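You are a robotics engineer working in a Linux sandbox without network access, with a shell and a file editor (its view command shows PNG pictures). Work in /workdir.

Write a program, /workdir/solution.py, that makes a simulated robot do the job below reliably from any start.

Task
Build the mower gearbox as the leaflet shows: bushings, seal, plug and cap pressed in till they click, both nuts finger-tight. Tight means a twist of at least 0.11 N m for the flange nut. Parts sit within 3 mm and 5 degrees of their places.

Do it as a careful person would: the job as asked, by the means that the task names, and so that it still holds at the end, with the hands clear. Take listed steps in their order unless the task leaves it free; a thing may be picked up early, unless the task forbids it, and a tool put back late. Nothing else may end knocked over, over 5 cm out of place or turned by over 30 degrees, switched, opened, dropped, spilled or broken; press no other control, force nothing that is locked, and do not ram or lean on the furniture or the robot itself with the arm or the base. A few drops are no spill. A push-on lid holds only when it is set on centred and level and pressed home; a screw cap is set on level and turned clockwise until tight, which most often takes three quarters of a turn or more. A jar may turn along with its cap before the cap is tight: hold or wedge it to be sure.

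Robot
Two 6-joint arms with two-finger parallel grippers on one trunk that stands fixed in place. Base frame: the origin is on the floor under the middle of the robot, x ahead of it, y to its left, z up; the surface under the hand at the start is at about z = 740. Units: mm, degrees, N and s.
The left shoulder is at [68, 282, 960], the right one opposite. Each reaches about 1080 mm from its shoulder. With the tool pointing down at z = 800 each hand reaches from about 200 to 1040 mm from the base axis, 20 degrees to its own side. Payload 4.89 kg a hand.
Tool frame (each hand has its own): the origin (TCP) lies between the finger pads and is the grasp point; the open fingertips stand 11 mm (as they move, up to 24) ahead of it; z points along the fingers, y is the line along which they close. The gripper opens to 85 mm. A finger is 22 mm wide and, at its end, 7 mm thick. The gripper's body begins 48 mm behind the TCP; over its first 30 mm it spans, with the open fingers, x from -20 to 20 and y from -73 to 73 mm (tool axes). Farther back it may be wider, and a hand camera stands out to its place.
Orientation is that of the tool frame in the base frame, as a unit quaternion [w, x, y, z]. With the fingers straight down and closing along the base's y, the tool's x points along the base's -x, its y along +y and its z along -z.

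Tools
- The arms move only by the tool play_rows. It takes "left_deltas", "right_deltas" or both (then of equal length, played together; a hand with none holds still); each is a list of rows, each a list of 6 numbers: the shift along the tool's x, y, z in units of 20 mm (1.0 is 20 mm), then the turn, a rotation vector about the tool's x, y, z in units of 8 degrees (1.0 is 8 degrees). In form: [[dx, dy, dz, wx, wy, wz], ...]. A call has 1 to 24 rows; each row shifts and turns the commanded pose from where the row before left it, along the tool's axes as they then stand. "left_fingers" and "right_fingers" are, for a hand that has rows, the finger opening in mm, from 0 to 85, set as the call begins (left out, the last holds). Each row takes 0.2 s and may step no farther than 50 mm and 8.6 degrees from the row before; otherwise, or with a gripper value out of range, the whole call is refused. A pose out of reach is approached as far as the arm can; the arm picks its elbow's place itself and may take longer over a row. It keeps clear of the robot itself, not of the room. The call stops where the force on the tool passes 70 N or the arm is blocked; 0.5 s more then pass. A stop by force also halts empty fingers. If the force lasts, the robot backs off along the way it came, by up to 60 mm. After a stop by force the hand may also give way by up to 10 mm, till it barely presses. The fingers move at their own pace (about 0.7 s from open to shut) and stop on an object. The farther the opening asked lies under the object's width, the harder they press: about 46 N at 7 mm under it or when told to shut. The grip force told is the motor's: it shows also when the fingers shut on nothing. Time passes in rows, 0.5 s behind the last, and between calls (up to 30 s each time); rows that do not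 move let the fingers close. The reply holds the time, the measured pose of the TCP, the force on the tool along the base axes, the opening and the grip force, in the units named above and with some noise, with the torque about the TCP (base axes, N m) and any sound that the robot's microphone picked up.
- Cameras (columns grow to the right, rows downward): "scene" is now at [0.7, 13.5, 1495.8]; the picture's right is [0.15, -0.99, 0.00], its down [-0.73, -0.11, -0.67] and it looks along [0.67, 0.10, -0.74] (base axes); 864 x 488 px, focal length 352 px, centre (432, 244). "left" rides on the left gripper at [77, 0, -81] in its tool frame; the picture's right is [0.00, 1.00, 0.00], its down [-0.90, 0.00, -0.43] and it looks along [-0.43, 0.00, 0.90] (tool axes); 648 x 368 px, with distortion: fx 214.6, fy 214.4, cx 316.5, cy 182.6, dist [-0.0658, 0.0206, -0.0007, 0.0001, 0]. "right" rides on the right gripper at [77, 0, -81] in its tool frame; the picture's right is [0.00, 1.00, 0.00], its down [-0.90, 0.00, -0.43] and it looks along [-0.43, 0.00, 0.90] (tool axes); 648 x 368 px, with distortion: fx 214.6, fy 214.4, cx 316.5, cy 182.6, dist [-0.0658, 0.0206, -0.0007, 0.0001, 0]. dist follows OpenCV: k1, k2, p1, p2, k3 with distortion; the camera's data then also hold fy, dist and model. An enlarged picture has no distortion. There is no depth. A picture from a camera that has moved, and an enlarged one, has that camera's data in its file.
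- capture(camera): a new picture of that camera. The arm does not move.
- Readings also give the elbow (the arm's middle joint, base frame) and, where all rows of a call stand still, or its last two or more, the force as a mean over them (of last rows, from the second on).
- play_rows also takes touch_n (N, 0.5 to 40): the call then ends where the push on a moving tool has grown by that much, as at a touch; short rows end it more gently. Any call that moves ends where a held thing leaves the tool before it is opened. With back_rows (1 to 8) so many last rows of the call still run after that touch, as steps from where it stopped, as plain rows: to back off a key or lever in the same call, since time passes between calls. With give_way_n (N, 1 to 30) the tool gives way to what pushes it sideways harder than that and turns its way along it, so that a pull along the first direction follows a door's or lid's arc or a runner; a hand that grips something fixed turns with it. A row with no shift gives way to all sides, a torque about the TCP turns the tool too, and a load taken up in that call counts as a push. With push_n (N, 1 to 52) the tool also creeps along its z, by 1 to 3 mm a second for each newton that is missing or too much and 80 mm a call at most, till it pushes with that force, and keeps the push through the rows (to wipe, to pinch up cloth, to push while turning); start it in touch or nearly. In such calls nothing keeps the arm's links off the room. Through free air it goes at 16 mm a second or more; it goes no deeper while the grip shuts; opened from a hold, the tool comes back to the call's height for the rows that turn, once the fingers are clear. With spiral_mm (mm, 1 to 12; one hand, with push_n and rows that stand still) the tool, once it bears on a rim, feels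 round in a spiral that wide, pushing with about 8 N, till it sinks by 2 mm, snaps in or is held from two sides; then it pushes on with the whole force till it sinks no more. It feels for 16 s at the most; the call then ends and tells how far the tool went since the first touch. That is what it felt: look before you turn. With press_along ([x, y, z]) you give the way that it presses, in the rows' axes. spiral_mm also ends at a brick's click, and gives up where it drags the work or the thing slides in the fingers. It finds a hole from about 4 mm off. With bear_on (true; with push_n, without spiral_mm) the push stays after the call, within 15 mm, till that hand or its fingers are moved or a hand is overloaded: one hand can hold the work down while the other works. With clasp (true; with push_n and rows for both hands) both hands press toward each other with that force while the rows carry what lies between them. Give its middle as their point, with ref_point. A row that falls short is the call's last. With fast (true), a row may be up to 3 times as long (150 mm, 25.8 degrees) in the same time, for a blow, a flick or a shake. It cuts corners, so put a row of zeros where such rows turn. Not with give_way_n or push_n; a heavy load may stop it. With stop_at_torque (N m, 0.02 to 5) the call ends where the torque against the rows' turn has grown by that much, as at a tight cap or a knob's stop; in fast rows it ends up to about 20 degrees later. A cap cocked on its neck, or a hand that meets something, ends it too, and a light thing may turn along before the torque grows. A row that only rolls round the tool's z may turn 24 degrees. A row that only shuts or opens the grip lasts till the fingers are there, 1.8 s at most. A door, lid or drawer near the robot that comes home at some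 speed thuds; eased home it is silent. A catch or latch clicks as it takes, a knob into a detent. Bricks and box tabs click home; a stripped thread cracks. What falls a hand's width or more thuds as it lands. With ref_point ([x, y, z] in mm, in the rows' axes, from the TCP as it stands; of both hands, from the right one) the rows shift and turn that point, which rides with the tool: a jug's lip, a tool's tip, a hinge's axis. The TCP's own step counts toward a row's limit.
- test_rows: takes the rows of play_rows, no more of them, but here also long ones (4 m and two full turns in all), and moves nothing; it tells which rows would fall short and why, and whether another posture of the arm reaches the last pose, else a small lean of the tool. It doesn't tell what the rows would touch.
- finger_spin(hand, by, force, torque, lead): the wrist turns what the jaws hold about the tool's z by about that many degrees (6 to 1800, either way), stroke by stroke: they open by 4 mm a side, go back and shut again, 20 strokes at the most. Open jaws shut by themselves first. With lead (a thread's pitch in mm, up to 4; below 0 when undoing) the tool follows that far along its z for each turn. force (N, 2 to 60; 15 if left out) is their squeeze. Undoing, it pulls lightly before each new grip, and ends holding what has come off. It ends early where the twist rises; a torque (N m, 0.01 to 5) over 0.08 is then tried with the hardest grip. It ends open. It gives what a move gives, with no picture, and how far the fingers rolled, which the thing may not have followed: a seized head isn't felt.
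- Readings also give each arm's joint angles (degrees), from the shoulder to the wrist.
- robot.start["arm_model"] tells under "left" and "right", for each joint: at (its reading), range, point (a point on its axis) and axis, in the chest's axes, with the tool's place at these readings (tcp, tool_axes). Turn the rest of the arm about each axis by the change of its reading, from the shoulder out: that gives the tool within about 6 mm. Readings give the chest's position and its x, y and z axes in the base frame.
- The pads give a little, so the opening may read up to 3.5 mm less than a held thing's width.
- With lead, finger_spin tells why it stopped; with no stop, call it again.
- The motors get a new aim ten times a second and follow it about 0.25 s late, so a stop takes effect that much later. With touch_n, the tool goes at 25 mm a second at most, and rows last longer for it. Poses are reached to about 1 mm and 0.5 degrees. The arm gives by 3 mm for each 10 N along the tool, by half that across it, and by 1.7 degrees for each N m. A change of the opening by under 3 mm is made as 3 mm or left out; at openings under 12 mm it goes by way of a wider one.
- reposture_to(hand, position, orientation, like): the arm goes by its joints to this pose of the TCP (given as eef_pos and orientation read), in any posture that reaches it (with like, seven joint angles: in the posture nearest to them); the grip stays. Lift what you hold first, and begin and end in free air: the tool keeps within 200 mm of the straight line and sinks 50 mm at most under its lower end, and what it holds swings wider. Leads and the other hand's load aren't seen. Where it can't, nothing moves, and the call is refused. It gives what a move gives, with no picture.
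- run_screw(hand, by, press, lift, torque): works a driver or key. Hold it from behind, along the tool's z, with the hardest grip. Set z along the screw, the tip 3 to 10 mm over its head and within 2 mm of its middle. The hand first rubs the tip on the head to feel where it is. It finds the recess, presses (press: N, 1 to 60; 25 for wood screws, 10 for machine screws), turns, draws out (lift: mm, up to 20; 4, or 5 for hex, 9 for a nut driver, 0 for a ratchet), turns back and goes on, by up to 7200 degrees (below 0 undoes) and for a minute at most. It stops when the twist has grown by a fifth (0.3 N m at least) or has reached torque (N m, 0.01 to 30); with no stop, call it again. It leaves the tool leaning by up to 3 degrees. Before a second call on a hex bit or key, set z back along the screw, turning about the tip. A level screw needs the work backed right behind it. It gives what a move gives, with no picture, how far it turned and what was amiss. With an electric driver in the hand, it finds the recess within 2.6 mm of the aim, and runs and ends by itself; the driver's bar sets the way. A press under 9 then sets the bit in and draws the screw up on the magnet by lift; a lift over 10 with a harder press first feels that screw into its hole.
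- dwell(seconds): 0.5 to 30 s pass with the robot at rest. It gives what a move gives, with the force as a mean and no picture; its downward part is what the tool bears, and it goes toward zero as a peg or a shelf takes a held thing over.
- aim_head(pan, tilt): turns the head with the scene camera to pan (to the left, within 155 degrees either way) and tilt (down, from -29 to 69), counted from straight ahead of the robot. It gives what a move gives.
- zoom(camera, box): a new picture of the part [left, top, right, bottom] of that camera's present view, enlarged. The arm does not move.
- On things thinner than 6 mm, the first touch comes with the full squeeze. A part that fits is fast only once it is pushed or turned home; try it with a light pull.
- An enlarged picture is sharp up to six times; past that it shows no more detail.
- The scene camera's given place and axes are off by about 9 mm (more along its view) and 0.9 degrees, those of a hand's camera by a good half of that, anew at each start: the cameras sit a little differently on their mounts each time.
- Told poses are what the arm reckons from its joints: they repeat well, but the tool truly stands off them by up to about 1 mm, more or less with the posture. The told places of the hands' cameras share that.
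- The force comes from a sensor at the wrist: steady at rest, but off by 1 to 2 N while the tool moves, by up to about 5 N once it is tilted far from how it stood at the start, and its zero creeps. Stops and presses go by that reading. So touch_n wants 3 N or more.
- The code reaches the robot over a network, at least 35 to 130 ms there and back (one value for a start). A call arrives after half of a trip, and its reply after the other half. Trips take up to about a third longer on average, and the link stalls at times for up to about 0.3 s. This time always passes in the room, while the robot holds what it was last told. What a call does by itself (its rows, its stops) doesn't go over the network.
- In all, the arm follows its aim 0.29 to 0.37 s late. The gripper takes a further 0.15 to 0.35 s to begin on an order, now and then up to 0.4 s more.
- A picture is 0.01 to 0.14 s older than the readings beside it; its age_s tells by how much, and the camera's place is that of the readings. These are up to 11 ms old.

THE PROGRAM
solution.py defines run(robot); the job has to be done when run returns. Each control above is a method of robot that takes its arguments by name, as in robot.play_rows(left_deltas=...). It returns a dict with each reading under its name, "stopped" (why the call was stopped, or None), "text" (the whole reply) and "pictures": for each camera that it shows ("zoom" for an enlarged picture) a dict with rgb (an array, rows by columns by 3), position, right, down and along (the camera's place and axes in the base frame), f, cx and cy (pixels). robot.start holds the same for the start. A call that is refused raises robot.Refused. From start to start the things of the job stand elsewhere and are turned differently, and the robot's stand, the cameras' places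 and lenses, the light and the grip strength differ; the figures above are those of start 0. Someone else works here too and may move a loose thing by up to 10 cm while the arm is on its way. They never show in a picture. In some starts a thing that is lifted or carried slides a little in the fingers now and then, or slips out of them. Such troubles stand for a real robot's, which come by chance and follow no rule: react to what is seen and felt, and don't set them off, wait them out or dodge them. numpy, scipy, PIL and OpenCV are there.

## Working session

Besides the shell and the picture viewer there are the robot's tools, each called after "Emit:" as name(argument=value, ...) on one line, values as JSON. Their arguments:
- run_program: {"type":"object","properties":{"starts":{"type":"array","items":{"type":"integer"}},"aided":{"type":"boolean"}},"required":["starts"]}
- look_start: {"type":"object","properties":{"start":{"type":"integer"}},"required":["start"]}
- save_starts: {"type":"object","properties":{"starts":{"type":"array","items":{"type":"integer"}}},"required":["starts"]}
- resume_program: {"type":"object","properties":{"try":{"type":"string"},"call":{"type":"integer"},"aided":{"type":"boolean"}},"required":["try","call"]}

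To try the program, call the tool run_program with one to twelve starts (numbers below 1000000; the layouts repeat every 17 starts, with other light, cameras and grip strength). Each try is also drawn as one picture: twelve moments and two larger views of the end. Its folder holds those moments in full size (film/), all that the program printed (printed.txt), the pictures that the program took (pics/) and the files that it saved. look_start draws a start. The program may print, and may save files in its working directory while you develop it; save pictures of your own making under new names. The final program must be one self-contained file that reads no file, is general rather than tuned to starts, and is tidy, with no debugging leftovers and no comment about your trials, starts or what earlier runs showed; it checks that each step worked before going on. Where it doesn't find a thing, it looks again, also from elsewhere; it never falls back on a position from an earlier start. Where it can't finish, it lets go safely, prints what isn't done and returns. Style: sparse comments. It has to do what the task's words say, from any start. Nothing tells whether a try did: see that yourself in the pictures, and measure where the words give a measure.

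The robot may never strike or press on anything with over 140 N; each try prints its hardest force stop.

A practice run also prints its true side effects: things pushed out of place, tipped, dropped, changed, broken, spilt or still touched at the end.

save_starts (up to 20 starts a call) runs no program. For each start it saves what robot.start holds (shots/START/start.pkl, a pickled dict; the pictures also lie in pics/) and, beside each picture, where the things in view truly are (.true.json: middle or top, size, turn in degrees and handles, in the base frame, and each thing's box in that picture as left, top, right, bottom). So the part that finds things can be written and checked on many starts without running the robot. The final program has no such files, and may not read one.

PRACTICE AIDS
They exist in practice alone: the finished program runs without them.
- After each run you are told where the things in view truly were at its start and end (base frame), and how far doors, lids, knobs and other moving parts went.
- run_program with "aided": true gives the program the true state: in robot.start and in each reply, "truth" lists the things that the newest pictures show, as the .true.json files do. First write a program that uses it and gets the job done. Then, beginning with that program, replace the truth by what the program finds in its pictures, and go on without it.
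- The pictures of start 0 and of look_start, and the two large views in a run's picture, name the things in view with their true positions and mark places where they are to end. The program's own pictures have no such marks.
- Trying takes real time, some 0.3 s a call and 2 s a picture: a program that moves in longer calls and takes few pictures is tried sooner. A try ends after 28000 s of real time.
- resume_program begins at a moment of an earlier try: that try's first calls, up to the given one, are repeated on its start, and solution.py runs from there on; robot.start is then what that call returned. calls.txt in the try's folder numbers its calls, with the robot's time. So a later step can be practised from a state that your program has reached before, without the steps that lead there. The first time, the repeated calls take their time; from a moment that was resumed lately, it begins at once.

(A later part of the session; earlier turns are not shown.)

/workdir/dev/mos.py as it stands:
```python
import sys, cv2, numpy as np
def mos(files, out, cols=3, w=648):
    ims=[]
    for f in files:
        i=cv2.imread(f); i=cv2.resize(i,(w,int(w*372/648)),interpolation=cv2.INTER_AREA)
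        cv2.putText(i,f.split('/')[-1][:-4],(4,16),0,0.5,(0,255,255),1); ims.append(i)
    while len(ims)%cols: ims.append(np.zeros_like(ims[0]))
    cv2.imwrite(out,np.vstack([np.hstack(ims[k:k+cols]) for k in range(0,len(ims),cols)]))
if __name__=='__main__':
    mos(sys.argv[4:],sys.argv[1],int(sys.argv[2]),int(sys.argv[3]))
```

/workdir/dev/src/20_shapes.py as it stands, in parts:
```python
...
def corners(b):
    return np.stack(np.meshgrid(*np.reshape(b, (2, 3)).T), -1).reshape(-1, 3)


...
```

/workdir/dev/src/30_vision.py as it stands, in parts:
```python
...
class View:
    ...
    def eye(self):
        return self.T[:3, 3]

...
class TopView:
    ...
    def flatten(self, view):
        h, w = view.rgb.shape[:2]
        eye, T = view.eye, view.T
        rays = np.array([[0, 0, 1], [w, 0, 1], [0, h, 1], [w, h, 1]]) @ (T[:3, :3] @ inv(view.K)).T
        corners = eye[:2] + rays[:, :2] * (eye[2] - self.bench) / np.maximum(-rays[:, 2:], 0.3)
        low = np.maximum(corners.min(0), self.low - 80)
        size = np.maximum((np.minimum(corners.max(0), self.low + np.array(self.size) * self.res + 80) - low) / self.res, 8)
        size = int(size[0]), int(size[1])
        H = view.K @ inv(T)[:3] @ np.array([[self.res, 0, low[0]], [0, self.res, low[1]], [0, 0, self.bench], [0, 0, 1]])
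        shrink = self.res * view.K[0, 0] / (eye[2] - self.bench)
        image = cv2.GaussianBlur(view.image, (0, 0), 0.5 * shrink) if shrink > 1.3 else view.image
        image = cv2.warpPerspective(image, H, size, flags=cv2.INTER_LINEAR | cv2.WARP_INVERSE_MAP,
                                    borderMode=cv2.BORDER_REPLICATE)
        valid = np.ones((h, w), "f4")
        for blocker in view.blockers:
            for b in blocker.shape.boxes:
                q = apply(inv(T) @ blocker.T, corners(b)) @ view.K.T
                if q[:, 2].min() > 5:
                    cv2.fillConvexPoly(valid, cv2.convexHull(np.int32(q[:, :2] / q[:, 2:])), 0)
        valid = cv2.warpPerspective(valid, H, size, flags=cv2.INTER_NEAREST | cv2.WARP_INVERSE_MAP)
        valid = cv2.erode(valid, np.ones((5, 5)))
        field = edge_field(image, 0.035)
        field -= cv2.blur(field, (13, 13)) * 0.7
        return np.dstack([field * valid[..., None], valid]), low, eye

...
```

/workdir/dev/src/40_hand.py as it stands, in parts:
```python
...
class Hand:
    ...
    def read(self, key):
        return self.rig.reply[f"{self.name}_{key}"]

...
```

```bash
cd /workdir; cat dev/src/60_worker.py dev/src/70_job.py
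```

```text
# ---------------------------------------------------------------- finding and handling things

# Height of the fingertips over the thing's foot; width there; the turns of the hand that suit it.
Grip = namedtuple("Grip", "tip width every phase x", defaults=(0, 0, 0))
GRIPS = {
    CASE: Grip(6, 76, 180), COVER: Grip(15, 76, 180), BUSHING: Grip(6.5, 22), INPUT: Grip(32, 15),
    IDLER: Grip(30, 9.9), CLUSTER: Grip(15, 26.7, 30, 15), OUTPUT: Grip(52, 9.9), DOWEL: Grip(13, 10),
    NUT: Grip(3.5, 13.5, 60), PLUG: Grip(9, 16), SEAL: Grip(1.8, 24.2), PULLEY: Grip(1.2, 47.8), CAP: Grip(2.5, 18),
}
BY_THE_BOSS = Grip(35, 24.8, x=BORES[1])
Plan = namedtuple("Plan", "merit hand grip yaw pitch opening")
CRUISE = 118.0


def grasp_pose(thing, grip, yaw, pitch=0.0):
    """A tilted finger takes a low thing near its lower corner."""
    aside = -np.clip(pitch / 3, -5, 5) * (thing.shape.height < 20)
    tip = max(grip.tip, 1.2 + (11 - abs(aside)) * abs(np.sin(np.radians(pitch))))
    if grip.every:
        yaw += wrap(heading(thing.T) + grip.phase - yaw, grip.every)
    return tool(apply(thing.T, (grip.x, 0, tip)), yaw, pitch) @ move(-aside, 0, -fingertip(grip.width))


def above(T, height):
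    return move(z=height) @ T


class Worker:
    """Finds the things on the bench, takes them up and puts them down."""

    def __init__(self, robot):
        self.rig, self.bench = Rig(robot), Bench()
        self.hands = self.rig.hands
        self.case, self.built, self.suspects = None, [], []

    def things(self):
        return [thing for thing in (self.case, self.bench.rack, *self.bench.loose, *self.built) if thing is not None]

    def cloud(self, place, without=()):
        """Points on everything near a place."""
        points = np.vstack([self.bench.strangers] + [t.skin() for t in self.things() if t not in without])
        return points[norm(points[:, :2] - place[:2], axis=1) < 260]

    def home(self, hand):
        return tool((400, 520 * hand.side, BENCH + 270), 0)

    def route(self, hand, goal):
        """Up over everything on the bench, across, and down to the goal."""
        rise = [max(hand.camera.bench + CRUISE - hand.lowest(T), 0) for T in (hand.aim, goal)]
        if norm(goal[:2, 3] - hand.aim[:2, 3]) < 4 and norm(gap(hand.aim, goal)[3:]) < 4:
            return [(goal, 25)]
        path = [(above(hand.aim, rise[0]), 30)] if rise[0] > 3 else []
        return path + [above(goal, rise[1])] + ([None, (goal, 20)] if rise[1] else [])

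    def park(self, hand):
        if norm(hand.aim[:3, 3] - self.home(hand)[:3, 3]) > 30:
            hand.go(*self.route(hand, self.home(hand)))

    def travel(self, hand, goal, fingers=None):
        self.park(self.hands[hand.side > 0])
        hand.go(*self.route(hand, goal), fingers=fingers)

    def look_at(self, hand, point, yaw, distance=245, pitch=0.0, slant=0.0, fingers=None):
        """Brings the camera over a point, or as near to that as reach and room allow."""
        cloud = self.cloud(point)
        for farther in (0, 40, 90):
            for T in hand.lookouts(point, yaw, distance + farther, pitch, slant):
                if hand.lowest(T) > hand.camera.bench + CRUISE and clearance(T, 85, cloud) > 20:
                    return self.travel(hand, T, fingers)
        raise Trouble("there is no place to look from")

    def scan(self, shift=0.0):
        """Both cameras go over the bench; returns the views of each."""
        self.rig.go({hand: self.route(hand, self.home(hand)) for hand in self.hands})
        groups = [[] for _ in self.hands]
        for y, order in ((130, 1), (-130, -1)):
            for x in (470, 645, 820, 1000)[::order]:
                points = [np.array([x - shift, 70 + 260 * hand.side + y + shift, BENCH]) for hand in self.hands]
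                self.rig.go({hand: [next(hand.lookouts(p, 0, 320, 0, 10))] for hand, p in zip(self.hands, points)})
                for views, hand, p in zip(groups, self.hands, points):
                    views.append(hand.snap([p + (a, b, 0) for a in (-125, 125 + 30 * (x > 900)) for b in (-170, 170)], 0))
        return groups

    def calibrate(self, hand, thing):
        base, views = hand.plane(tool(thing.place, 0))[0], []
        for yaw, distance, pitch, slant in ((-110, 270, 0, 12), (-50, 300, -20, 24), (0, 250, 0, 0), (110, 270, 0, 12),
                                            (110, 250, 20, 8)):
            self.look_at(hand, thing.middle, base + yaw, distance, pitch, slant)
            views.append(hand.snap(thing.skin(), 12))
        return calibrate(thing, views)

    def explore(self):
        """Finds the castings, corrects both cameras on them, and then makes out the other things."""
        groups = self.scan()
        views = sum(groups, [])
        top = TopView(views, LOW, HIGH, 3.0, BENCH)
        case, cover, rack = (top.find(shape, stances(shape))[0][1] for shape in (CASE, COVER, RACK))
        for hand in self.hands:
            thing = min((case, cover), key=lambda t: norm(t.place[:2] - hand.shoulder[:2]))
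            support = self.calibrate(hand, thing)
            note("calibrated", hand.name, thing.shape.name, support, gap(np.eye(4), hand.camera.fix), thing.place)
        for thing in (case, cover, rack):
            fit(thing, showing(views, thing), STANDING, (4, 3, 2, 1.5))
        self.case, self.bench.rack, self.bench.loose = case, rack, [cover]
        self.bench.map_wood(groups)
        for views, low, high in zip(groups, ((LOW[0], 0), LOW), (HIGH, (HIGH[0], 140))):
            self.suspects += self.bench.suspects(views, KIT, low, high, [case, cover])
        missing = self.bench.admit(self.suspects, [shape for shape in KIT for _ in range(KIT[shape][0])])
        self.bench.map_strangers(self.things())
        note("missing", [s.name for s in missing], [(t.shape.name, t.place.round().tolist()) for t in self.bench.loose])

    def grasps(self, thing, hands, pitches=(0,), grip=None):
        """The ways to take a thing with room for the fingers, the best first."""
        grip = grip or GRIPS[thing.shape]
        cloud, plans = self.cloud(thing.place, [thing]), []
        if grip is BY_THE_BOSS:
            skin = thing.shape.skin
            cloud = np.vstack([cloud, apply(thing.T, skin[(skin[:, 2] > 40) & (np.abs(skin[:, 0] - grip.x) > 20)])])
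        yaws = heading(thing.T) + grip.phase + np.arange(0, 360, grip.every or 15)
        for hand, yaw, pitch in ((h, y, p) for h in hands for y in yaws for p in pitches):
            T = grasp_pose(thing, grip, yaw, pitch)
            if not (hand.reaches(T) and hand.reaches(above(T, 100), -12)):
                continue
            for spare in (18, 9):
                opening = min(grip.width + spare, 85)
                room = clearance(T, opening, cloud)
                if room > 4:
                    merit = min(room, 14) + spare / 3 - abs(hand.roll(T)) / 25 - abs(pitch) / 4 - hand.stretch(T) / 100
                    plans.append(Plan(merit, hand, grip, yaw, pitch, opening))
                    break
        return sorted(plans, key=lambda plan: -plan.merit)

    def inspect(self, hand, thing, yaw, fingers=None):
        """Measures a thing from above; tells whether it is there and of its kind."""
        large = thing.shape in (CASE, COVER)
        self.look_at(hand, apply(thing.T, (0, 0, min(thing.shape.height, 50))), yaw, 235, 0, 6 * large, fingers)
        view, seen = hand.snap(thing.skin(), 14), Thing(thing.shape, thing.T)
        seen.T = move(z=self.bench.foot(hand.camera, seen.place) - seen.place[2]) @ seen.T
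        others = [other for other in self.things() if other is not thing]
        support = spot(seen, view, 10, others, swing=8 if large else 180)
        note("inspect", thing.shape.name, support, seen.place - thing.place, 0 if large else off_colour(seen, [view]))
        if support < 0.6 or not large and off_colour(seen, [view]) > 2.2:
            return False
        thing.T = seen.T
        return True

    def take(self, thing, plan):
        hand, grip = plan.hand, plan.grip
        if not self.inspect(hand, thing, plan.yaw, plan.opening):
            raise Trouble(f"the {thing.shape.name} is not where it was")
        T = grasp_pose(thing, grip, plan.yaw, plan.pitch)
        hand.go(*self.route(hand, above(T, 25)), (T, 8.5))
        hand.grip(max(grip.width - 10, 0))
        hand.settle()
        note("gripped", hand.opening, hand.read("grip_force"), hand.force, gap(T, hand.pose))
        if abs(hand.opening - grip.width + 1) > 3:
            hand.grip(plan.opening)
            raise Trouble(f"the {thing.shape.name} was not gripped")
        before = thing.T
        support = fit(thing, [hand.snap(thing.skin())], (1.5, 1.5, 0.3, 0.05, 0.05, 4), (1.2, 0.8, 0.5, 0.3))
        note("in hand", support, gap(inv(hand.pose) @ before, inv(hand.pose) @ thing.T), (inv(hand.pose) @ thing.T)[:3, 3], (inv(hand.pose) @ before)[:3, 3])
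        hand.load, hand.hold = thing, inv(hand.pose) @ thing.T
        if thing in self.bench.loose:
            self.bench.loose.remove(thing)

    def check_load(self, hand):
        thing = hand.load
        view = hand.snap(thing.skin(), 8)
        before = thing.T
        support = fit(thing, [view], (1, 1, 1, 1, 1, 2), (1.0, 0.6, 0.4, 0.3))
        note("load", support, gap(before, thing.T), hand.opening, hand.force)
        thing.T = before

    def release(self, hand, spare=9):
        width = hand.opening
        hand.load = None
        hand.grip(width + spare)


# ---------------------------------------------------------------- the gearbox

# Where a part's foot ends up in the case, and the height at which it can first touch something.
Seat = namedtuple("Seat", "shape x y z entry")
LEAFLET = [
    *(Seat(BUSHING, x, 0, 4.3, 12) for x in BORES),
    Seat(INPUT, BORES[0], 0, 3.5, 16), Seat(IDLER, BORES[1], 0, 3.5, 16),
    Seat(CLUSTER, BORES[1], 0, 16, 58.5),
    Seat(OUTPUT, BORES[2], 0, 3.5, 23),
    *(Seat(DOWEL, x, y, 13, 24) for x, y in DOWEL_HOLES),
    Seat(COVER, 0, 0, 24, 71),
    *(Seat(NUT, x, y, 57, 71) for x, y in STUDS),
    Seat(PLUG, BORES[1], 0, 61, 69), Seat(SEAL, BORES[2], 0, 69, 91.2),
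    Seat(PULLEY, BORES[0], 0, 69, 94.8),
    Seat(CAP, BORES[0], 0, 84.5, 94.8),
]
PRESSED = (BUSHING, PLUG, SEAL, CAP)


class Builder(Worker):
    def part(self, shape):
        return next(thing for thing in self.built if thing.shape is shape)

    def phase(self, shape):
        """A turn in the case that lets a part go on, and after how many degrees the next one comes."""
        if shape in (CLUSTER, OUTPUT):
            mate = heading(inv(self.case.T) @ self.part(INPUT if shape is CLUSTER else CLUSTER).T)
            return (180 - wrap(mate, 30) * 12) / 26, 360 / 26
        if shape is PULLEY:
            return heading(inv(self.case.T) @ self.part(INPUT).T), 60
        return 0, 360 if shape is COVER else 15

    def seatings(self, hand, seat, hold, width):
        """The poses of the hand that put its load into the seat, the best first."""
        cloud, found = self.cloud(self.case.place, [hand.load]), []
        first, every = self.phase(seat.shape)
        for yaw in first + np.arange(0, 359, every):
            T = self.case.T @ move(seat.x, seat.y, seat.z) @ turn(z=yaw) @ inv(hold)
            if hand.reaches(T) and hand.reaches(above(T, CRUISE - seat.z), -5):
                room = clearance(above(T, 3), min(width + 9, 85), cloud)
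                along = abs(wrap(heading(T @ DOWN) - heading(self.case.T), 180))
                found.append((min(room, 8) - along / 30 - abs(hand.roll(T)) / 60, room, yaw))
        return [yaw for _, room, yaw in sorted(found, reverse=True) if room > 0.5]

    def shift_case(self, T):
        for thing in self.built:
            thing.T = T @ inv(self.case.T) @ thing.T
        self.case.T = T

    def measure_case(self, hand):
        view, seen = hand.snap(self.case.skin(), 8), Thing(CASE, self.case.T)
        if any(thing.shape is COVER for thing in self.built):
            cover = Thing(COVER, self.part(COVER).T)
            support = fit(cover, [view], (2, 2, 0.1, 0.005, 0.005, 2), (2, 1.5, 1, 0.7, 0.5), [t for t in self.built if t.shape is not COVER])
            seen.T = cover.T @ inv(self.part(COVER).T) @ self.case.T
        else:
            seen.T = move(z=hand.camera.bench - seen.place[2]) @ seen.T
            support = fit(seen, [view], (2, 2, 0.1, 0.005, 0.005, 2), (2, 1.5, 1, 0.7, 0.5), self.built)
        note("case", support, gap(self.case.T, seen.T))
        self.shift_case(seen.T)

    def lower(self, hand, goal, force, step=4.0):
        """Goes down toward the goal till it is pushed back that hard; returns the height that is left."""
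        stopped = self.rig.play({hand: hand.rows([(above(goal, -force * 0.3 - 1), step)]) + [STILL] * 2}, touch_n=force)
        left = hand.pose[2, 3] - goal[2, 3]
        if stopped:
            hand.aim = above(goal, left)
        note("lower", left, hand.force, hand.read("moment"), gap(goal, hand.pose), stopped)
        return left

    def press(self, hand, goal, force):
        self.rig.play({hand: [STILL] * 10}, push_n=force)
        left = hand.pose[2, 3] - goal[2, 3]
        hand.aim = above(goal, left)
        note("press", left, hand.force, hand.read("moment"), gap(goal, hand.pose), self.rig.reply["text"])
        return left

    def install(self, seat):
        shape = seat.shape
        for thing in sorted((t for t in self.bench.loose if t.shape is shape), key=lambda t: t.place[0]):
            plans = (plan for plan in self.grasps(thing, self.hands)
                     if self.seatings(plan.hand, seat, inv(grasp_pose(thing, plan.grip, plan.yaw)) @ thing.T, plan.grip.width))
            plan = next(plans, None)
            if plan:
                break
        else:
            raise Trouble(f"the {shape.name} is out of reach")
        hand = plan.hand
        note("plan", shape.name, hand.name, plan.merit, plan.yaw, plan.opening)
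        self.take(thing, plan)
        yaw = self.seatings(hand, seat, hand.hold, plan.grip.width)[0]

        def seated():
            return self.case.T @ move(seat.x, seat.y, seat.z) @ turn(z=yaw) @ inv(hand.hold)

        self.travel(hand, above(seated(), CRUISE - seat.z))
        self.check_load(hand)
        self.measure_case(hand)
        goal = seated()
        hand.go((above(goal, seat.entry - seat.z + 16), 25), (above(goal, seat.entry - seat.z + 4), 6))
        left = self.lower(hand, goal, 6 if shape is NUT else 10)
        if shape in PRESSED:
            self.press(hand, goal, 48)
        elif shape is NUT:
            for _ in range(5):
                reply = self.rig.call("finger_spin", hand=hand.name, by=1800, force=20, torque=0.16, lead=1.25)
                note("spin", hand.pose[2, 3] - goal[2, 3], reply["text"])
                hand.aim = hand.pose
                if reply["stopped"]:
                    break
        elif left > 2:
            self.rig.play({hand: [STILL] * 4}, push_n=15, spiral_mm=3)
            hand.aim = hand.pose
            note("spiral", gap(goal, hand.pose), self.rig.reply["text"])
        self.release(hand)
        self.built.append(thing)
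        if shape in PRESSED:
            top = tool(apply(self.case.T, (seat.x, seat.y, seat.z + shape.height)), heading(goal @ DOWN)) @ move(z=-24)
            hand.go((above(top, 12), 8))
            hand.settle()
            hand.grip(12.5 if shape is SEAL else 0)
            self.lower(hand, top, 5)
            self.press(hand, top, 50)
        hand.go((above(goal, CRUISE - seat.z), 20))
        hand.grip(50)
        self.measure_case(hand)
        view = hand.snap(thing.skin(), 6)
        want = self.case.T @ move(seat.x, seat.y, seat.z)
        thing.T = want @ turn(z=heading(inv(want) @ thing.T))
        others = [self.case, *self.built]
        fit(thing, [view], (0.3, 0.3, 2, 0.3, 0.3, 3), (2, 1.5, 1), others)
        fit_phase(thing, view, others)
        support = fit(thing, [view], (0.3, 0.3, 2, 0.3, 0.3, 3), (1, 0.6, 0.4), others)
        note("verify", support, gap(want, thing.T), wrap(yaw))
```

```bash
cd /workdir; cat dev/build.py dev/devhooks.py dev/tail_phys.py dev/S.py; cat /tmp/t5.py
```

```text
import sys,glob
def source(*tails):
    s=''.join(open(f).read() for f in sorted(glob.glob('/workdir/dev/src/*.py')))
    return s+''.join(open('/workdir/dev/'+t+'.py').read() for t in tails)
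if __name__=='__main__':
    s=source(*sys.argv[1:]); compile(s,'solution.py','exec')
    open('/workdir/solution.py','w').write(s); print(len(s.splitlines()),'lines')

import pickle, time, os, traceback
np.set_printoptions(suppress=True, precision=2, linewidth=250)
LOG = open('log.txt', 'w', buffering=1)
def note(*a):
    LOG.write('      ' + ' '.join('%.2f' % x if isinstance(x, (float, np.floating)) else str(x) for x in a) + '\n')
class Spy:
    def __init__(s, robot, n=0): s.r, s.n, s.start, s.Refused, s.t0 = robot, n, robot.start, robot.Refused, time.time()
    def __getattr__(s, name):
        def f(**k):
            s.n += 1; r = getattr(s.r, name)(**k)
            if name != 'zoom':
                o = {a: (len(b) if a.endswith('deltas') else round(b, 1) if isinstance(b, float) else b) for a, b in k.items()}
                extra = {a: b for a, b in r.items() if a not in s.start and 'mean force' not in a}
                LOG.write(f"#{s.n} t={r.get('time')} real={time.time()-s.t0:.0f} {name} {o} {r['stopped'] or ''} {extra or ''}\n")
            else: LOG.write(f"#{s.n} zoom {k['camera']}\n")
            return r
        return f
class P(pickle.Pickler):
    def persistent_id(s, o):
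        if isinstance(o, Spy): return 'robot'
        if isinstance(o, (type, Shape, Grip)):
            for k, v in globals().items():
                if v is o: return k
class U(pickle.Unpickler):
    def persistent_load(s, k): return s.robot if k == 'robot' else globals()[k]
def save(job, tag):
    n = job.rig.robot.n
    P(open(f'state_{tag}.pkl', 'wb')).dump((n, job)); LOG.write(f'=== state {tag} at call {n}\n')
def load(spy, path):
    u = U(open(path, 'rb')); u.robot = spy; spy.n, job = u.load(); return job
RESUME = None
def run(robot):
    spy = Spy(robot)
    if RESUME: job = load(spy, RESUME[0]); first = RESUME[1]
    else: job = Builder(spy); job.explore(); first = 0
    for k, seat in enumerate(LEAFLET):
        if k < first: continue
        save(job, k)
        try: job.install(seat)
        except Trouble as t: print(k, t); note('TROUBLE', t); break
        if k == 4: break
import sys,pickle,glob,json,time; sys.path.insert(0,'/workdir/dev')
from build import source
open('/tmp/_sol.py','w').write(source())
exec(compile(source(),'/tmp/_sol.py','exec'))
np.set_printoptions(suppress=True,precision=2,linewidth=200)
def draw(view,things,others=(),sc=1,col=(0,255,0),im=None):
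    if im is None: im=cv2.resize(view.rgb[...,::-1],None,fx=sc,fy=sc,interpolation=cv2.INTER_CUBIC).copy()
    for t in things:
        for q in view.trace(t,others)[1]: cv2.circle(im,tuple((((q+.5)*sc-.5)*16).astype(int).tolist()),12,col,-1,cv2.LINE_AA,4)
    return im
def sheet(ims,cols,path='/tmp/a.png',w=None):
    w=w or ims[0].shape[1]; h=int(ims[0].shape[0]*w/ims[0].shape[1]); ims=[cv2.resize(i,(w,h),interpolation=cv2.INTER_AREA) for i in ims]
    while len(ims)%cols: ims.append(ims[0]*0)
    cv2.imwrite(path,np.vstack([np.hstack(ims[k:k+cols]) for k in range(0,len(ims),cols)]))
def label(im,t): cv2.putText(im,t,(4,18),0,.55,(0,0,0),3); cv2.putText(im,t,(4,18),0,.55,(0,255,255),1); return im
NAMES={'gear case':CASE,'gear cover':COVER,'bronze bushing':BUSHING,'input shaft':INPUT,'idler shaft':IDLER,'cluster gear':CLUSTER,'output gear':OUTPUT,'dowel pin':DOWEL,'flange nut':NUT,'vent plug':PLUG,'oil seal':SEAL,'drive pulley':PULLEY,'push cap':CAP}
def truth(start):
    out=[]
    for f in glob.glob(f'/workdir/shots/{start%17}/pics/*.true.json'):
        for t in json.load(open(f))['things']:
            if not any(o['name']==t['name'] and o['centre']==t['centre'] for o in out): out.append(t)
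    return out
def view_of(r,fix,w=85): return View(r,fix,[Thing(Shape('g',[],boxes=gripper_boxes(w)[3:]),r['tcp'])])
def load_survey(d):
    o=pickle.load(open(d+'/survey.pkl','rb')); fix={h:Camera() for h in ('left','right')}; V={}; info={}
    for h in fix:
        n,T,raws=o[h+'_cal']; sh={'case':CASE,'cover':COVER}[n]; vs=[view_of(r,fix[h]) for r in raws]; th=Thing(sh,T)
        q=calibrate(th,vs)
        info[h]=(th,q,vs); V[h]=[view_of(r,fix[h]) for r in o['tiles'][h]]
    return o,fix,V,info
exec(open('/workdir/dev/S.py').read())
ims=[]
for d in sorted(glob.glob('runs/009_*')):
    s=int(d.split('start')[1]); o,fix,V,info=load_survey(d); tr=truth(s); t0=time.time(); B=Bench()
    B.map_wood(list(V.values()))
    top=TopView(V['left']+V['right'],LOW,HIGH,3,740); big=[]
    for sh in (CASE,COVER,RACK):
        (sc,t),=top.find(sh,stances(sh)); vs=showing(V['left']+V['right'],t); q=fit(t,vs,STANDING,(4,3,2,1.5)); big.append(t); print(sh.name,'%.2f %.2f'%(sc,q),end='; ')
    B.rack=big[2]; S=[]
    for h,lo,hi in (('left',(LOW[0],0),HIGH),('right',LOW,(HIGH[0],140))): S+=B.suspects(V[h],KIT,lo,hi,big[:2])
    left=B.admit(S,[sh for sh in KIT for _ in range(KIT[sh][0])]); B.map_strangers(big+B.loose)
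    def ok(t): return any(NAMES[x['name']] is t.shape and norm(np.array(x['centre'][:2])-t.place[:2])<4 for x in tr)
    print('start',s,'missing',[x.name for x in left],'unconfirmed',[(t.shape.name,t.place[:2].round().tolist()) for t in B.loose if not ok(t)],'%.1f s'%(time.time()-t0))
    print('    ',' '.join('%s %.2f|%.2f'%(sh.name[:5],min([max(m for m,t in S if t.shape is sh and norm(t.place-u.place)<4) for u in B.loose if u.shape is sh] or [0]),max([m for m,t in S if t.shape is sh and not any(u.shape is sh and norm(t.place-u.place)<6 for u in B.loose)] or [0])) for sh in KIT))
    im=np.dstack([B.free*110]*3).astype('u1'); ij=np.int32((B.strangers[:,:2]-LOW)/CELL+.5); im[ij[:,0],ij[:,1],2]=np.minimum(80+B.strangers[:,2]-740,255)
    for t in big+B.loose: ij=np.int32((t.skin()[:,:2]-LOW)/CELL+.5); im[ij[:,0],ij[:,1]]=(0,255,0)
    ims.append(label(np.ascontiguousarray(im[::-1,::-1]),str(s)))
sheet(ims,4,w=460)
```

```bash
cd /workdir; python3 - <<'E'
p='dev/src/30_vision.py'
s=open(p).read()
s=s.replace("corners = eye[:2] + rays","spread = eye[:2] + rays").replace("np.maximum(corners.min(0)","np.maximum(spread.min(0)").replace("np.minimum(corners.max(0)","np.minimum(spread.max(0)")
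open(p,'w').write(s)
E
python3 /tmp/t5.py; python3 dev/build.py devhooks tail_phys
```

```text
case 0.48 0.97; cover 0.58 0.90; rack 0.45 0.66; start 0 missing [] unconfirmed [('push cap', [464.0, 302.0])] 5.3 s
     bushi 0.97|0.58 input 0.77|0.27 idler 0.94|0.81 clust 0.80|-0.06 outpu 0.98|0.11 dowel 0.88|0.86 flang 0.88|0.58 vent  1.00|0.38 oil s 1.10|0.56 pulle 1.05|0.33 push  1.09|0.00
case 0.59 0.94; cover 0.65 0.86; rack 0.61 0.87; start 1 missing [] unconfirmed [('push cap', [577.0, 313.0])] 5.5 s
     bushi 0.93|0.68 input 0.89|0.25 idler 0.94|0.43 clust 1.00|-0.07 outpu 0.85|0.24 dowel 0.87|0.89 flang 0.88|0.53 vent  1.03|0.39 oil s 1.06|0.61 pulle 1.06|0.31 push  1.07|0.00
case 0.50 0.90; cover 0.62 0.93; rack 0.60 0.91; start 10 missing [] unconfirmed [('push cap', [819.0, 138.0]), ('input shaft', [757.0, 452.0])] 5.5 s
     bushi 0.86|0.68 input 0.62|0.39 idler 1.00|0.44 clust 0.82|-0.12 outpu 1.02|0.27 dowel 1.09|0.92 flang 0.87|0.59 vent  1.12|0.64 oil s 1.09|0.53 pulle 1.07|0.14 push  1.09|0.00
case 0.45 0.89; cover 0.55 0.83; rack 0.58 0.92; start 12 missing [] unconfirmed [('push cap', [790.0, 152.0]), ('dowel pin', [1050.0, -202.0])] 5.4 s
     bushi 0.73|0.72 input 1.00|0.28 idler 0.89|0.23 clust 0.81|-0.08 outpu 0.81|0.27 dowel 0.58|0.63 flang 0.96|0.58 vent  1.06|0.51 oil s 1.06|0.55 pulle 1.01|0.06 push  1.14|0.00
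case 0.51 0.91; cover 0.57 0.91; rack 0.60 0.88; start 2 missing [] unconfirmed [('push cap', [740.0, 258.0])] 5.5 s
     bushi 0.90|0.57 input 1.18|0.53 idler 1.02|0.41 clust 0.69|-0.15 outpu 0.86|0.26 dowel 1.01|0.72 flang 0.70|0.56 vent  1.02|0.65 oil s 1.08|0.61 pulle 1.05|0.15 push  1.05|0.00
case 0.50 0.87; cover 0.64 0.83; rack 0.58 0.85; start 3 missing [] unconfirmed [('push cap', [757.0, 543.0])] 5.5 s
     bushi 0.89|0.78 input 1.00|0.19 idler 0.83|0.65 clust 0.65|-0.09 outpu 0.91|0.27 dowel 0.88|0.73 flang 0.94|0.51 vent  1.00|0.41 oil s 1.10|0.62 pulle 1.00|0.15 push  1.12|0.00
case 0.51 0.91; cover 0.52 0.86; rack 0.58 0.88; start 4 missing [] unconfirmed [('push cap', [839.0, -179.0])] 5.4 s
     bushi 0.94|0.74 input 1.05|0.51 idler 1.00|0.89 clust 1.00|-0.12 outpu 0.97|0.25 dowel 0.87|1.13 flang 0.94|0.65 vent  0.99|0.71 oil s 1.10|0.55 pulle 1.05|0.22 push  1.05|0.00
case 0.57 0.92; cover 0.65 0.86; rack 0.60 0.91; start 8 missing [] unconfirmed [('vent plug', [857.0, 139.0])] 5.5 s
     bushi 0.92|0.58 input 0.89|0.30 idler 0.93|0.63 clust 1.00|-0.09 outpu 0.94|0.31 dowel 0.95|0.93 flang 0.94|0.59 vent  1.05|0.36 oil s 1.07|0.47 pulle 1.01|0.20 push  1.05|0.00
1204 lines
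```

Emit:
run_program(starts=[5,7])

```text
start 5: the program ran to its end; ended at 57 s after 47 calls; force stops 0; side effects: none; picture: runs/011_start5/film.png
truly, at the start (base frame, mm): gear case middle [695.0, 50.0, 775.0], turned -90.0 degrees; input shaft middle [657.0, 339.0, 786.0], turned -38.0 degrees; idler shaft middle [825.0, 265.0, 773.0], turned -90.0 degrees; cluster gear middle [616.0, -88.0, 756.0], turned -162.0 degrees; output gear middle [781.0, 129.0, 784.0], turned 178.0 degrees; dowel pin middle [817.0, 394.0, 750.0], turned 171.0 degrees; dowel pin middle [674.0, 168.0, 750.0], turned -67.0 degrees; gear cover middle [503.0, 14.0, 762.0], turned -79.0 degrees; drive pulley middle [573.0, 177.0, 747.0], turned 168.0 degrees; bronze bushing middle [876.0, 96.0, 746.0], turned 54.0 degrees; bronze bushing middle [780.0, 18.0, 746.0], turned -168.0 degrees; bronze bushing middle [544.0, 387.0, 746.0], turned -39.0 degrees; flange nut middle [615.0, 82.0, 746.0], turned 50.0 degrees; flange nut middle [790.0, -163.0, 746.0], turned 18.0 degrees; oil seal middle [760.0, -315.0, 744.0], turned 148.0 degrees; vent plug middle [463.0, -219.0, 749.0], turned -122.0 degrees
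truly, at the end (base frame, mm): gear case middle [695.0, 50.0, 775.0], turned -90.0 degrees; input shaft middle [657.0, 339.0, 786.0], turned -38.0 degrees; idler shaft middle [825.0, 265.0, 773.0], turned -90.0 degrees; cluster gear middle [616.0, -88.0, 756.0], turned -162.0 degrees; output gear middle [781.0, 129.0, 784.0], turned 178.0 degrees; dowel pin middle [817.0, 394.0, 750.0], turned 171.0 degrees; dowel pin middle [674.0, 168.0, 750.0], turned -67.0 degrees; gear cover middle [503.0, 14.0, 762.0], turned -79.0 degrees; drive pulley middle [573.0, 177.0, 747.0], turned 168.0 degrees; bronze bushing middle [876.0, 96.0, 746.0], turned 54.0 degrees; bronze bushing middle [780.0, 18.0, 746.0], turned -168.0 degrees; bronze bushing middle [544.0, 387.0, 746.0], turned -39.0 degrees; flange nut middle [615.0, 82.0, 746.0], turned 50.0 degrees; flange nut middle [790.0, -163.0, 746.0], turned 18.0 degrees; oil seal middle [760.0, -315.0, 744.0], turned 148.0 degrees; vent plug middle [463.0, -219.0, 749.0], turned -122.0 degrees
0 the bushing is out of reach

start 7: the program ran to its end; ended at 94 s after 61 calls; force stops 0; side effects: gb case is still touched; picture: runs/011_start7/film.png
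truly, at the start (base frame, mm): gear case middle [637.0, 73.0, 775.0], turned -95.0 degrees; input shaft middle [795.0, 498.0, 786.0], turned -50.0 degrees; idler shaft middle [775.0, 315.0, 773.0], turned -90.0 degrees; cluster gear middle [501.0, 56.0, 756.0], turned 168.0 degrees; output gear middle [530.0, 241.0, 784.0], turned 3.0 degrees; dowel pin middle [739.0, 75.0, 750.0], turned -166.0 degrees; dowel pin middle [604.0, 303.0, 750.0], turned 33.0 degrees; gear cover middle [806.0, -241.0, 762.0], turned -174.0 degrees; drive pulley middle [618.0, 453.0, 747.0], turned 128.0 degrees; bronze bushing middle [754.0, 179.0, 746.0], turned -12.0 degrees; bronze bushing middle [764.0, 38.0, 746.0], turned 135.0 degrees; bronze bushing middle [548.0, 152.0, 746.0], turned -175.0 degrees; flange nut middle [621.0, -99.0, 746.0], turned -122.0 degrees; flange nut middle [660.0, -285.0, 746.0], turned -83.0 degrees; oil seal middle [574.0, -71.0, 744.0], turned -106.0 degrees; vent plug middle [843.0, 145.0, 749.0], turned 37.0 degrees
truly, at the end (base frame, mm): gear case middle [637.0, 73.0, 775.0], turned -96.0 degrees; input shaft middle [795.0, 498.0, 786.0], turned -50.0 degrees; idler shaft middle [775.0, 315.0, 773.0], turned -90.0 degrees; cluster gear middle [501.0, 56.0, 756.0], turned 168.0 degrees; output gear middle [530.0, 241.0, 784.0], turned 3.0 degrees; dowel pin middle [739.0, 75.0, 750.0], turned -166.0 degrees; dowel pin middle [604.0, 303.0, 750.0], turned 33.0 degrees; gear cover middle [806.0, -241.0, 762.0], turned -174.0 degrees; drive pulley middle [618.0, 453.0, 747.0], turned 128.0 degrees; bronze bushing middle [754.0, 179.0, 746.0], turned -12.0 degrees; bronze bushing middle [764.0, 38.0, 746.0], turned 135.0 degrees; bronze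 bushing middle [642.0, 119.0, 755.0], turned 101.0 degrees; flange nut middle [621.0, -99.0, 746.0], turned -122.0 degrees; flange nut middle [660.0, -285.0, 746.0], turned -83.0 degrees; oil seal middle [574.0, -71.0, 744.0], turned -106.0 degrees; vent plug middle [843.0, 145.0, 749.0], turned 37.0 degrees
0 a move ended early: ['left']
```

```bash
cd /workdir; cut -c1-420 runs/011_start5/log.txt | tail -12; echo; cut -c1-600 runs/011_start7/log.txt | tail -42; tail -30 runs/011_start7/calls.txt | cut -c1-200
```

```text
#40 t=48.8 real=137 play_rows {'right_deltas': 9}  {"right joints allow a turn about the tool's z of": [110.0, -240.0]}
#41 zoom right
#42 t=51.3 real=145 play_rows {'right_deltas': 8}  {"right joints allow a turn about the tool's z of": [170.0, -170.0]}
#43 zoom right
#44 t=55.2 real=158 play_rows {'right_deltas': 15}  {"right joints allow a turn about the tool's z of": [280.0, -60.0]}
#45 zoom right
#46 t=56.8 real=163 play_rows {'right_deltas': 3}  {"right joints allow a turn about the tool's z of": [270.0, -80.0]}
#47 zoom right
      calibrated right cover 0.89 [ 5.7  -1.15 10.14  0.3   0.3  -0.13] [505.    14.25 738.87]
      missing [] [('cover', [505.0, 14.0, 739.0]), ('bushing', [781.0, 19.0, 739.0]), ('push cap', [661.0, 272.0, 740.0]), ('oil seal', [761.0, -315.0, 739.0]), ('pulley', [574.0, 178.0, 740.0]), ('output gear', [781.0, 131.0, 740.0]), ('vent plug', [464.0, -218.0, 739.0]), ('input shaft', [658.0, 340.0, 740.0]), ('bushing', [876.0, 97.0, 740.0]), ('idler shaft', [825.0, 266.0, 746.0]), ('flange nut', [791.0, -163.0,
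=== state 0 at call 47
      TROUBLE the bushing is out of reach

#50 zoom left
      inspect bushing 0.98 [0.16 0.3  0.  ] 0.78
#51 t=77.2 real=243 play_rows {'left_deltas': 11}  {"left joints allow a turn about the tool's z of": [170.0, -170.0]}
#52 t=79.0 real=251 play_rows {'left_deltas': 2, 'left_fingers': 12.0}  {"left joints allow a turn about the tool's z of": [170.0, -170.0]}
      gripped 21.50 37.90 [0.09 0.39 0.6 ] [-0.82 -0.61 -1.02  0.01  0.11  0.17]
#53 zoom left
      in hand 0.46 [ 0.12  0.43  0.05 -0.   -0.   -0.  ] [ 0.76  1.06 31.34] [ 0.76  0.61 31.4 ]
#54 t=83.0 real=274 play_rows {'left_deltas': 15}  {"left joints allow a turn about the tool's z of": [90.0, -250.0]}
#55 zoom left
      load 0.25 [0.17 0.11 0.22 0.01 0.11 0.  ] 21.50 [-1.   0.8 -0.6]
#56 zoom left
      case 0.91 [-0.76 -0.45  0.83  0.    0.   -0.06]
#57 t=85.2 real=287 play_rows {'left_deltas': 6}  {"left joints allow a turn about the tool's z of": [90.0, -250.0]}
#58 t=86.8 real=293 play_rows {'touch_n': 10, 'left_deltas': 7} stopped in row 5 (left hand): the force on the tool changed by as much as was asked; the commanded pose now lies on the row's line, as far along as the tool got {"left joints allow a turn about the tool's z of": [90.0, -250.0], 'stopped in row 5 (left hand)': "the force on the tool changed by as much as was asked; the commanded pose now lies on the row's line, as far along as the tool got"}
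      lower 6.76 [ 0.1  0.  -0.8] [0.0, 0.0, 0.0] [ 0.11  0.59 -6.76 -0.02 -0.28 -0.35] stopped in row 5 (left hand): the force on the tool changed by as much as was asked; the commanded pose now lies on the row's line, as far along as the tool got
#59 t=89.6 real=309 play_rows {'push_n': 48, 'left_deltas': 10}  {"left joints allow a turn about the tool's z of": [90.0, -250.0]}
      press -0.14 [-9.47 -1.79 35.33] [0.12, 0.44, 0.0] [-1.66  0.16  0.14 -0.02 -0.28  0.22] time: 89.6
left_eef_pos: [640.5, 116.2, 774.7]
left_orientation: [0.001, 0.742, 0.67, -0.001]
left_ft_force: [-12.1, -1.7, 46.9]
left_mean force: [-9.47, -1.79, 35.33]
left_moment: [0.12, 0.44, 0.0]
left_gripper_width: 21.5
left_grip_force: 36.2
left_joint angles: [15.7, 38.5, 0.0, 96.4, 134.8, 89.9, -80.0]
left_elbow: [313.1, 340.9, 1293.0]
right_eef_pos: [399.2, -520.1, 1010.9]
right_orientation: [0.001, -0.002, 1.0, 0.0]
right_ft_force: [0.1, -0.3, -0.3]
right_mean force: [0.07, -0.25, -0.28]
right_moment: [0.04, 0.01, 0.0]
right_gripper_width: 85.3
right_grip_force: 0.1
right_joint angles: [-38.6, -20.5, 0.0, 126.1, 105.6, 90.0, -38.8]
right_elbow: [-51.9, -322.1, 1358.1]
left joints allow a turn about the tool's z of: [90.0, -250.0]
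chest position: [-1.1, 0.0, 960.1]
chest axes: [[1.0, 0.0, 0.0013], [0.0, 1.0, 0.0002], [-0.0013, -0.0002, 1.0]]
head pan, tilt: [24.1, 47.3]
#60 t=92.1 real=317 play_rows {'left_deltas': 2, 'left_fingers': 30.5}  {"left joints allow a turn about the tool's z of": [90.0, -250.0]}
#61 t=94.3 real=324 play_rows {'left_deltas': 3}  {"left joints allow a turn about the tool's z of": [90.0, -250.0]}
      TROUBLE a move ended early: ['left']
32 34.4 s zoom
33 38.2 s play_rows
34 38.3 s zoom
35 39.8 s play_rows
36 39.9 s zoom
37 43.6 s play_rows
38 48.1 s play_rows
39 48.2 s zoom
40 51.7 s play_rows
41 51.8 s zoom
42 54.1 s play_rows
43 54.3 s zoom
44 58.0 s play_rows
45 58.1 s zoom
46 59.6 s play_rows
47 59.7 s zoom
48 69.3 s play_rows
49 73.2 s play_rows
50 73.3 s zoom
51 77.2 s play_rows
52 79.0 s play_rows
53 79.1 s zoom
54 83.0 s play_rows
55 83.1 s zoom
56 83.2 s zoom
57 85.2 s play_rows
58 86.8 s play_rows
59 89.6 s play_rows
60 92.1 s play_rows
61 94.3 s play_rows
```

View /workdir/runs/011_start7/film.png

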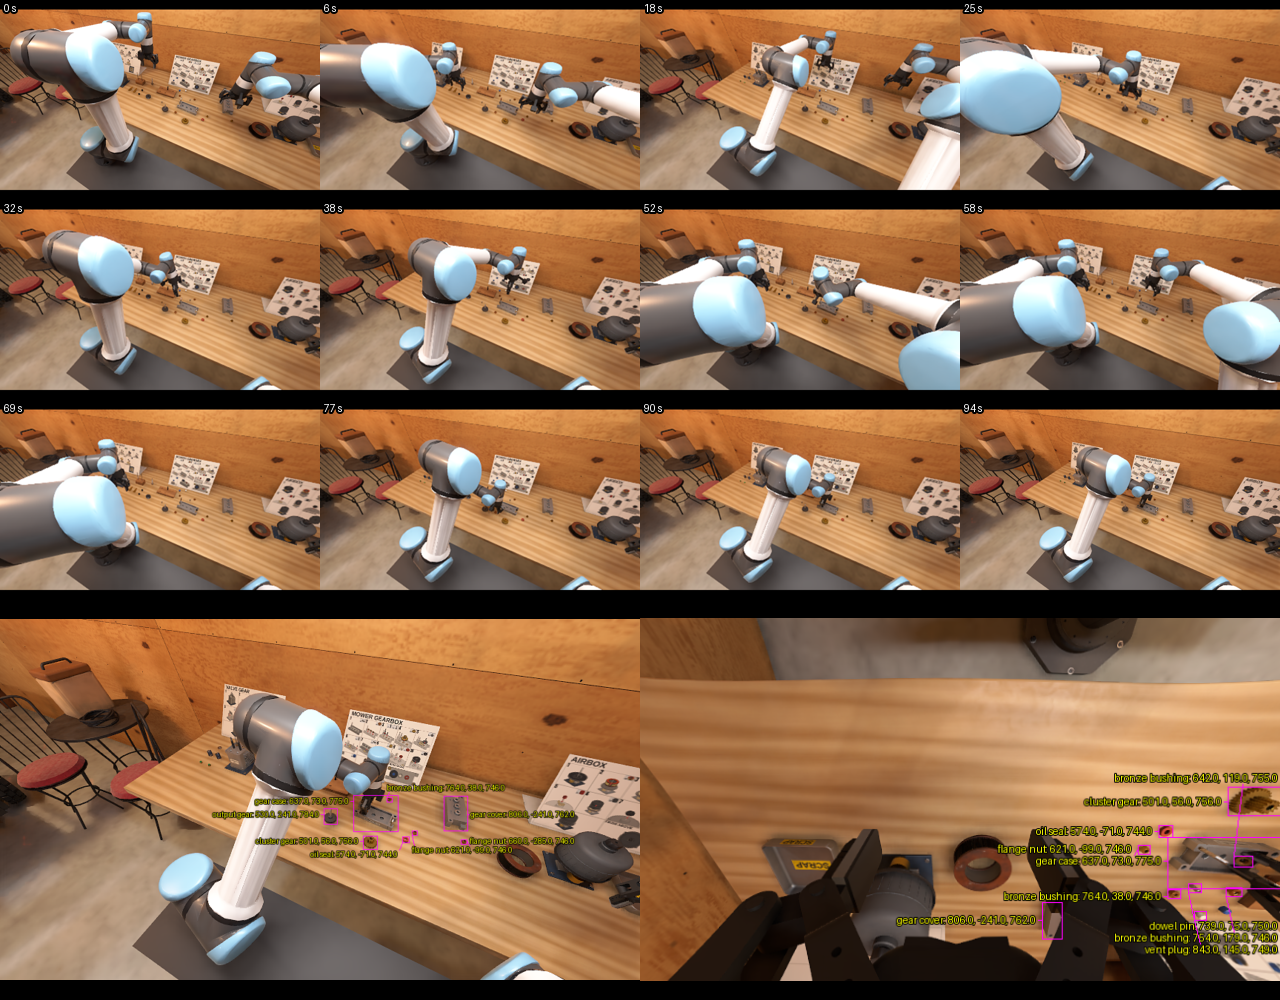

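```bash
cd /workdir; ls runs/011_start7/pics | tail -24; python3 dev/mos.py /tmp/a.png 2 640 $(ls runs/011_start7/pics/*zoom*.png | tail -4)
```

```text
037_zoom.json
037_zoom.png
040_zoom.json
040_zoom.png
042_zoom.json
042_zoom.png
046_zoom.json
046_zoom.png
049_zoom.json
049_zoom.png
051_zoom.json
051_zoom.png
054_zoom.json
054_zoom.png
056_zoom.json
056_zoom.png
060_zoom.json
060_zoom.png
064_zoom.json
064_zoom.png
067_zoom.json
067_zoom.png
068_zoom.json
068_zoom.png
```

View /tmp/a.png

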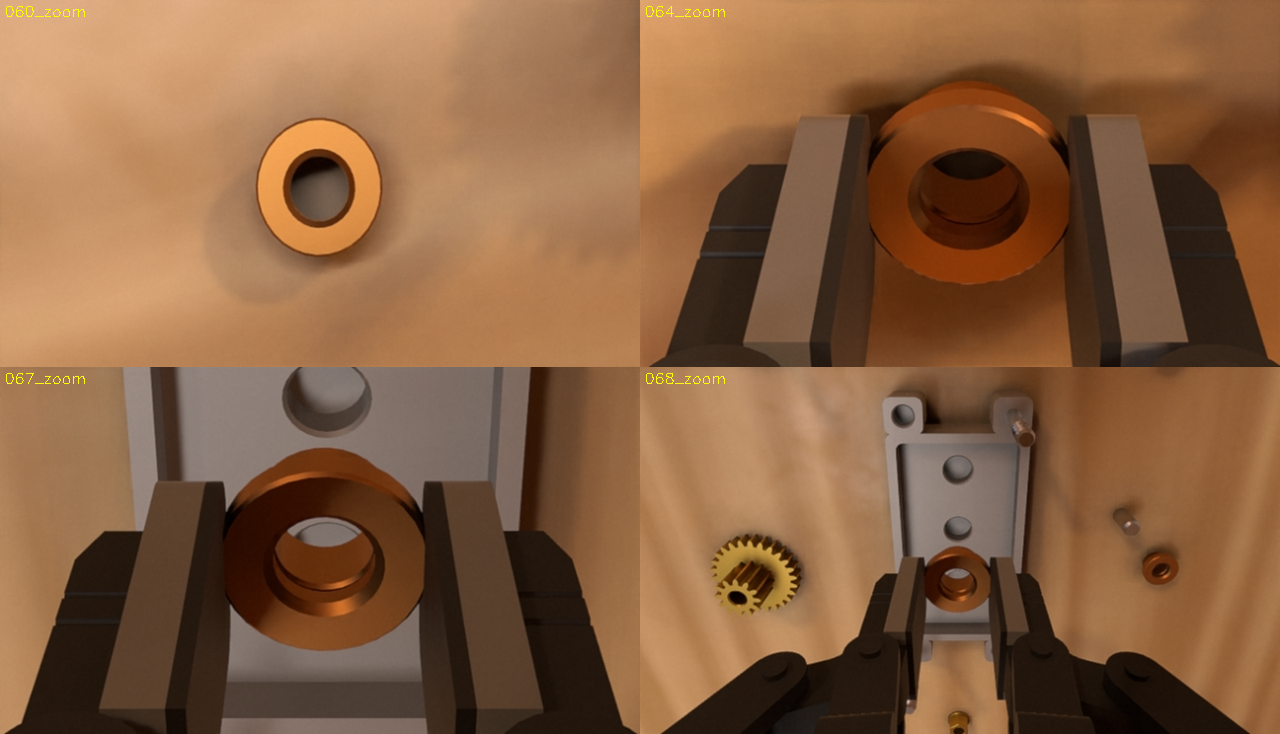

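```bash
cd /workdir; cat runs/011_start7/pics/067_zoom.json; ls runs/011_start7; grep -n "calibrated" runs/011_start7/log.txt; sed -n 1,12p runs/011_start7/calls.txt; ls runs/011_start7/pics | head -30 | tr '\n' ' '
```

```text
{"position": [648.7, 195.5, 968.4], "right": [0.9956, -0.0933, 0.0009], "down": [-0.0844, -0.8971, 0.4336], "along": [-0.0396, -0.4317, -0.9011], "f": 1274.3, "cx": 330.0, "cy": -10.7, "age_s": 0.029}calls.txt
film
film.png
log.txt
pics
printed.txt
solution.py
state_0.pkl
37:      calibrated left case 0.94 [ 1.05  4.55 -5.29  0.66 -0.28  0.03] [637.31  73.65 739.2 ]
49:      calibrated right case 0.93 [-1.25  3.48 -2.46 -0.55  0.02  0.1 ] [638.05  72.64 738.84]
1 2.5 s play_rows
2 5.7 s play_rows
3 5.8 s zoom
4 5.9 s zoom
5 8.4 s play_rows
6 8.5 s zoom
7 8.7 s zoom
8 10.3 s play_rows
9 10.4 s zoom
10 10.5 s zoom
11 12.8 s play_rows
12 12.9 s zoom
000_left.json 000_left.png 000_right.json 000_right.png 000_scene.json 000_scene.png 004_zoom.json 004_zoom.png 005_zoom.json 005_zoom.png 007_zoom.json 007_zoom.png 008_zoom.json 008_zoom.png 010_zoom.json 010_zoom.png 011_zoom.json 011_zoom.png 014_zoom.json 014_zoom.png 015_zoom.json 015_zoom.png 017_zoom.json 017_zoom.png 018_zoom.json 018_zoom.png 020_zoom.json 020_zoom.png 022_zoom.json 022_zoom.png 
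```

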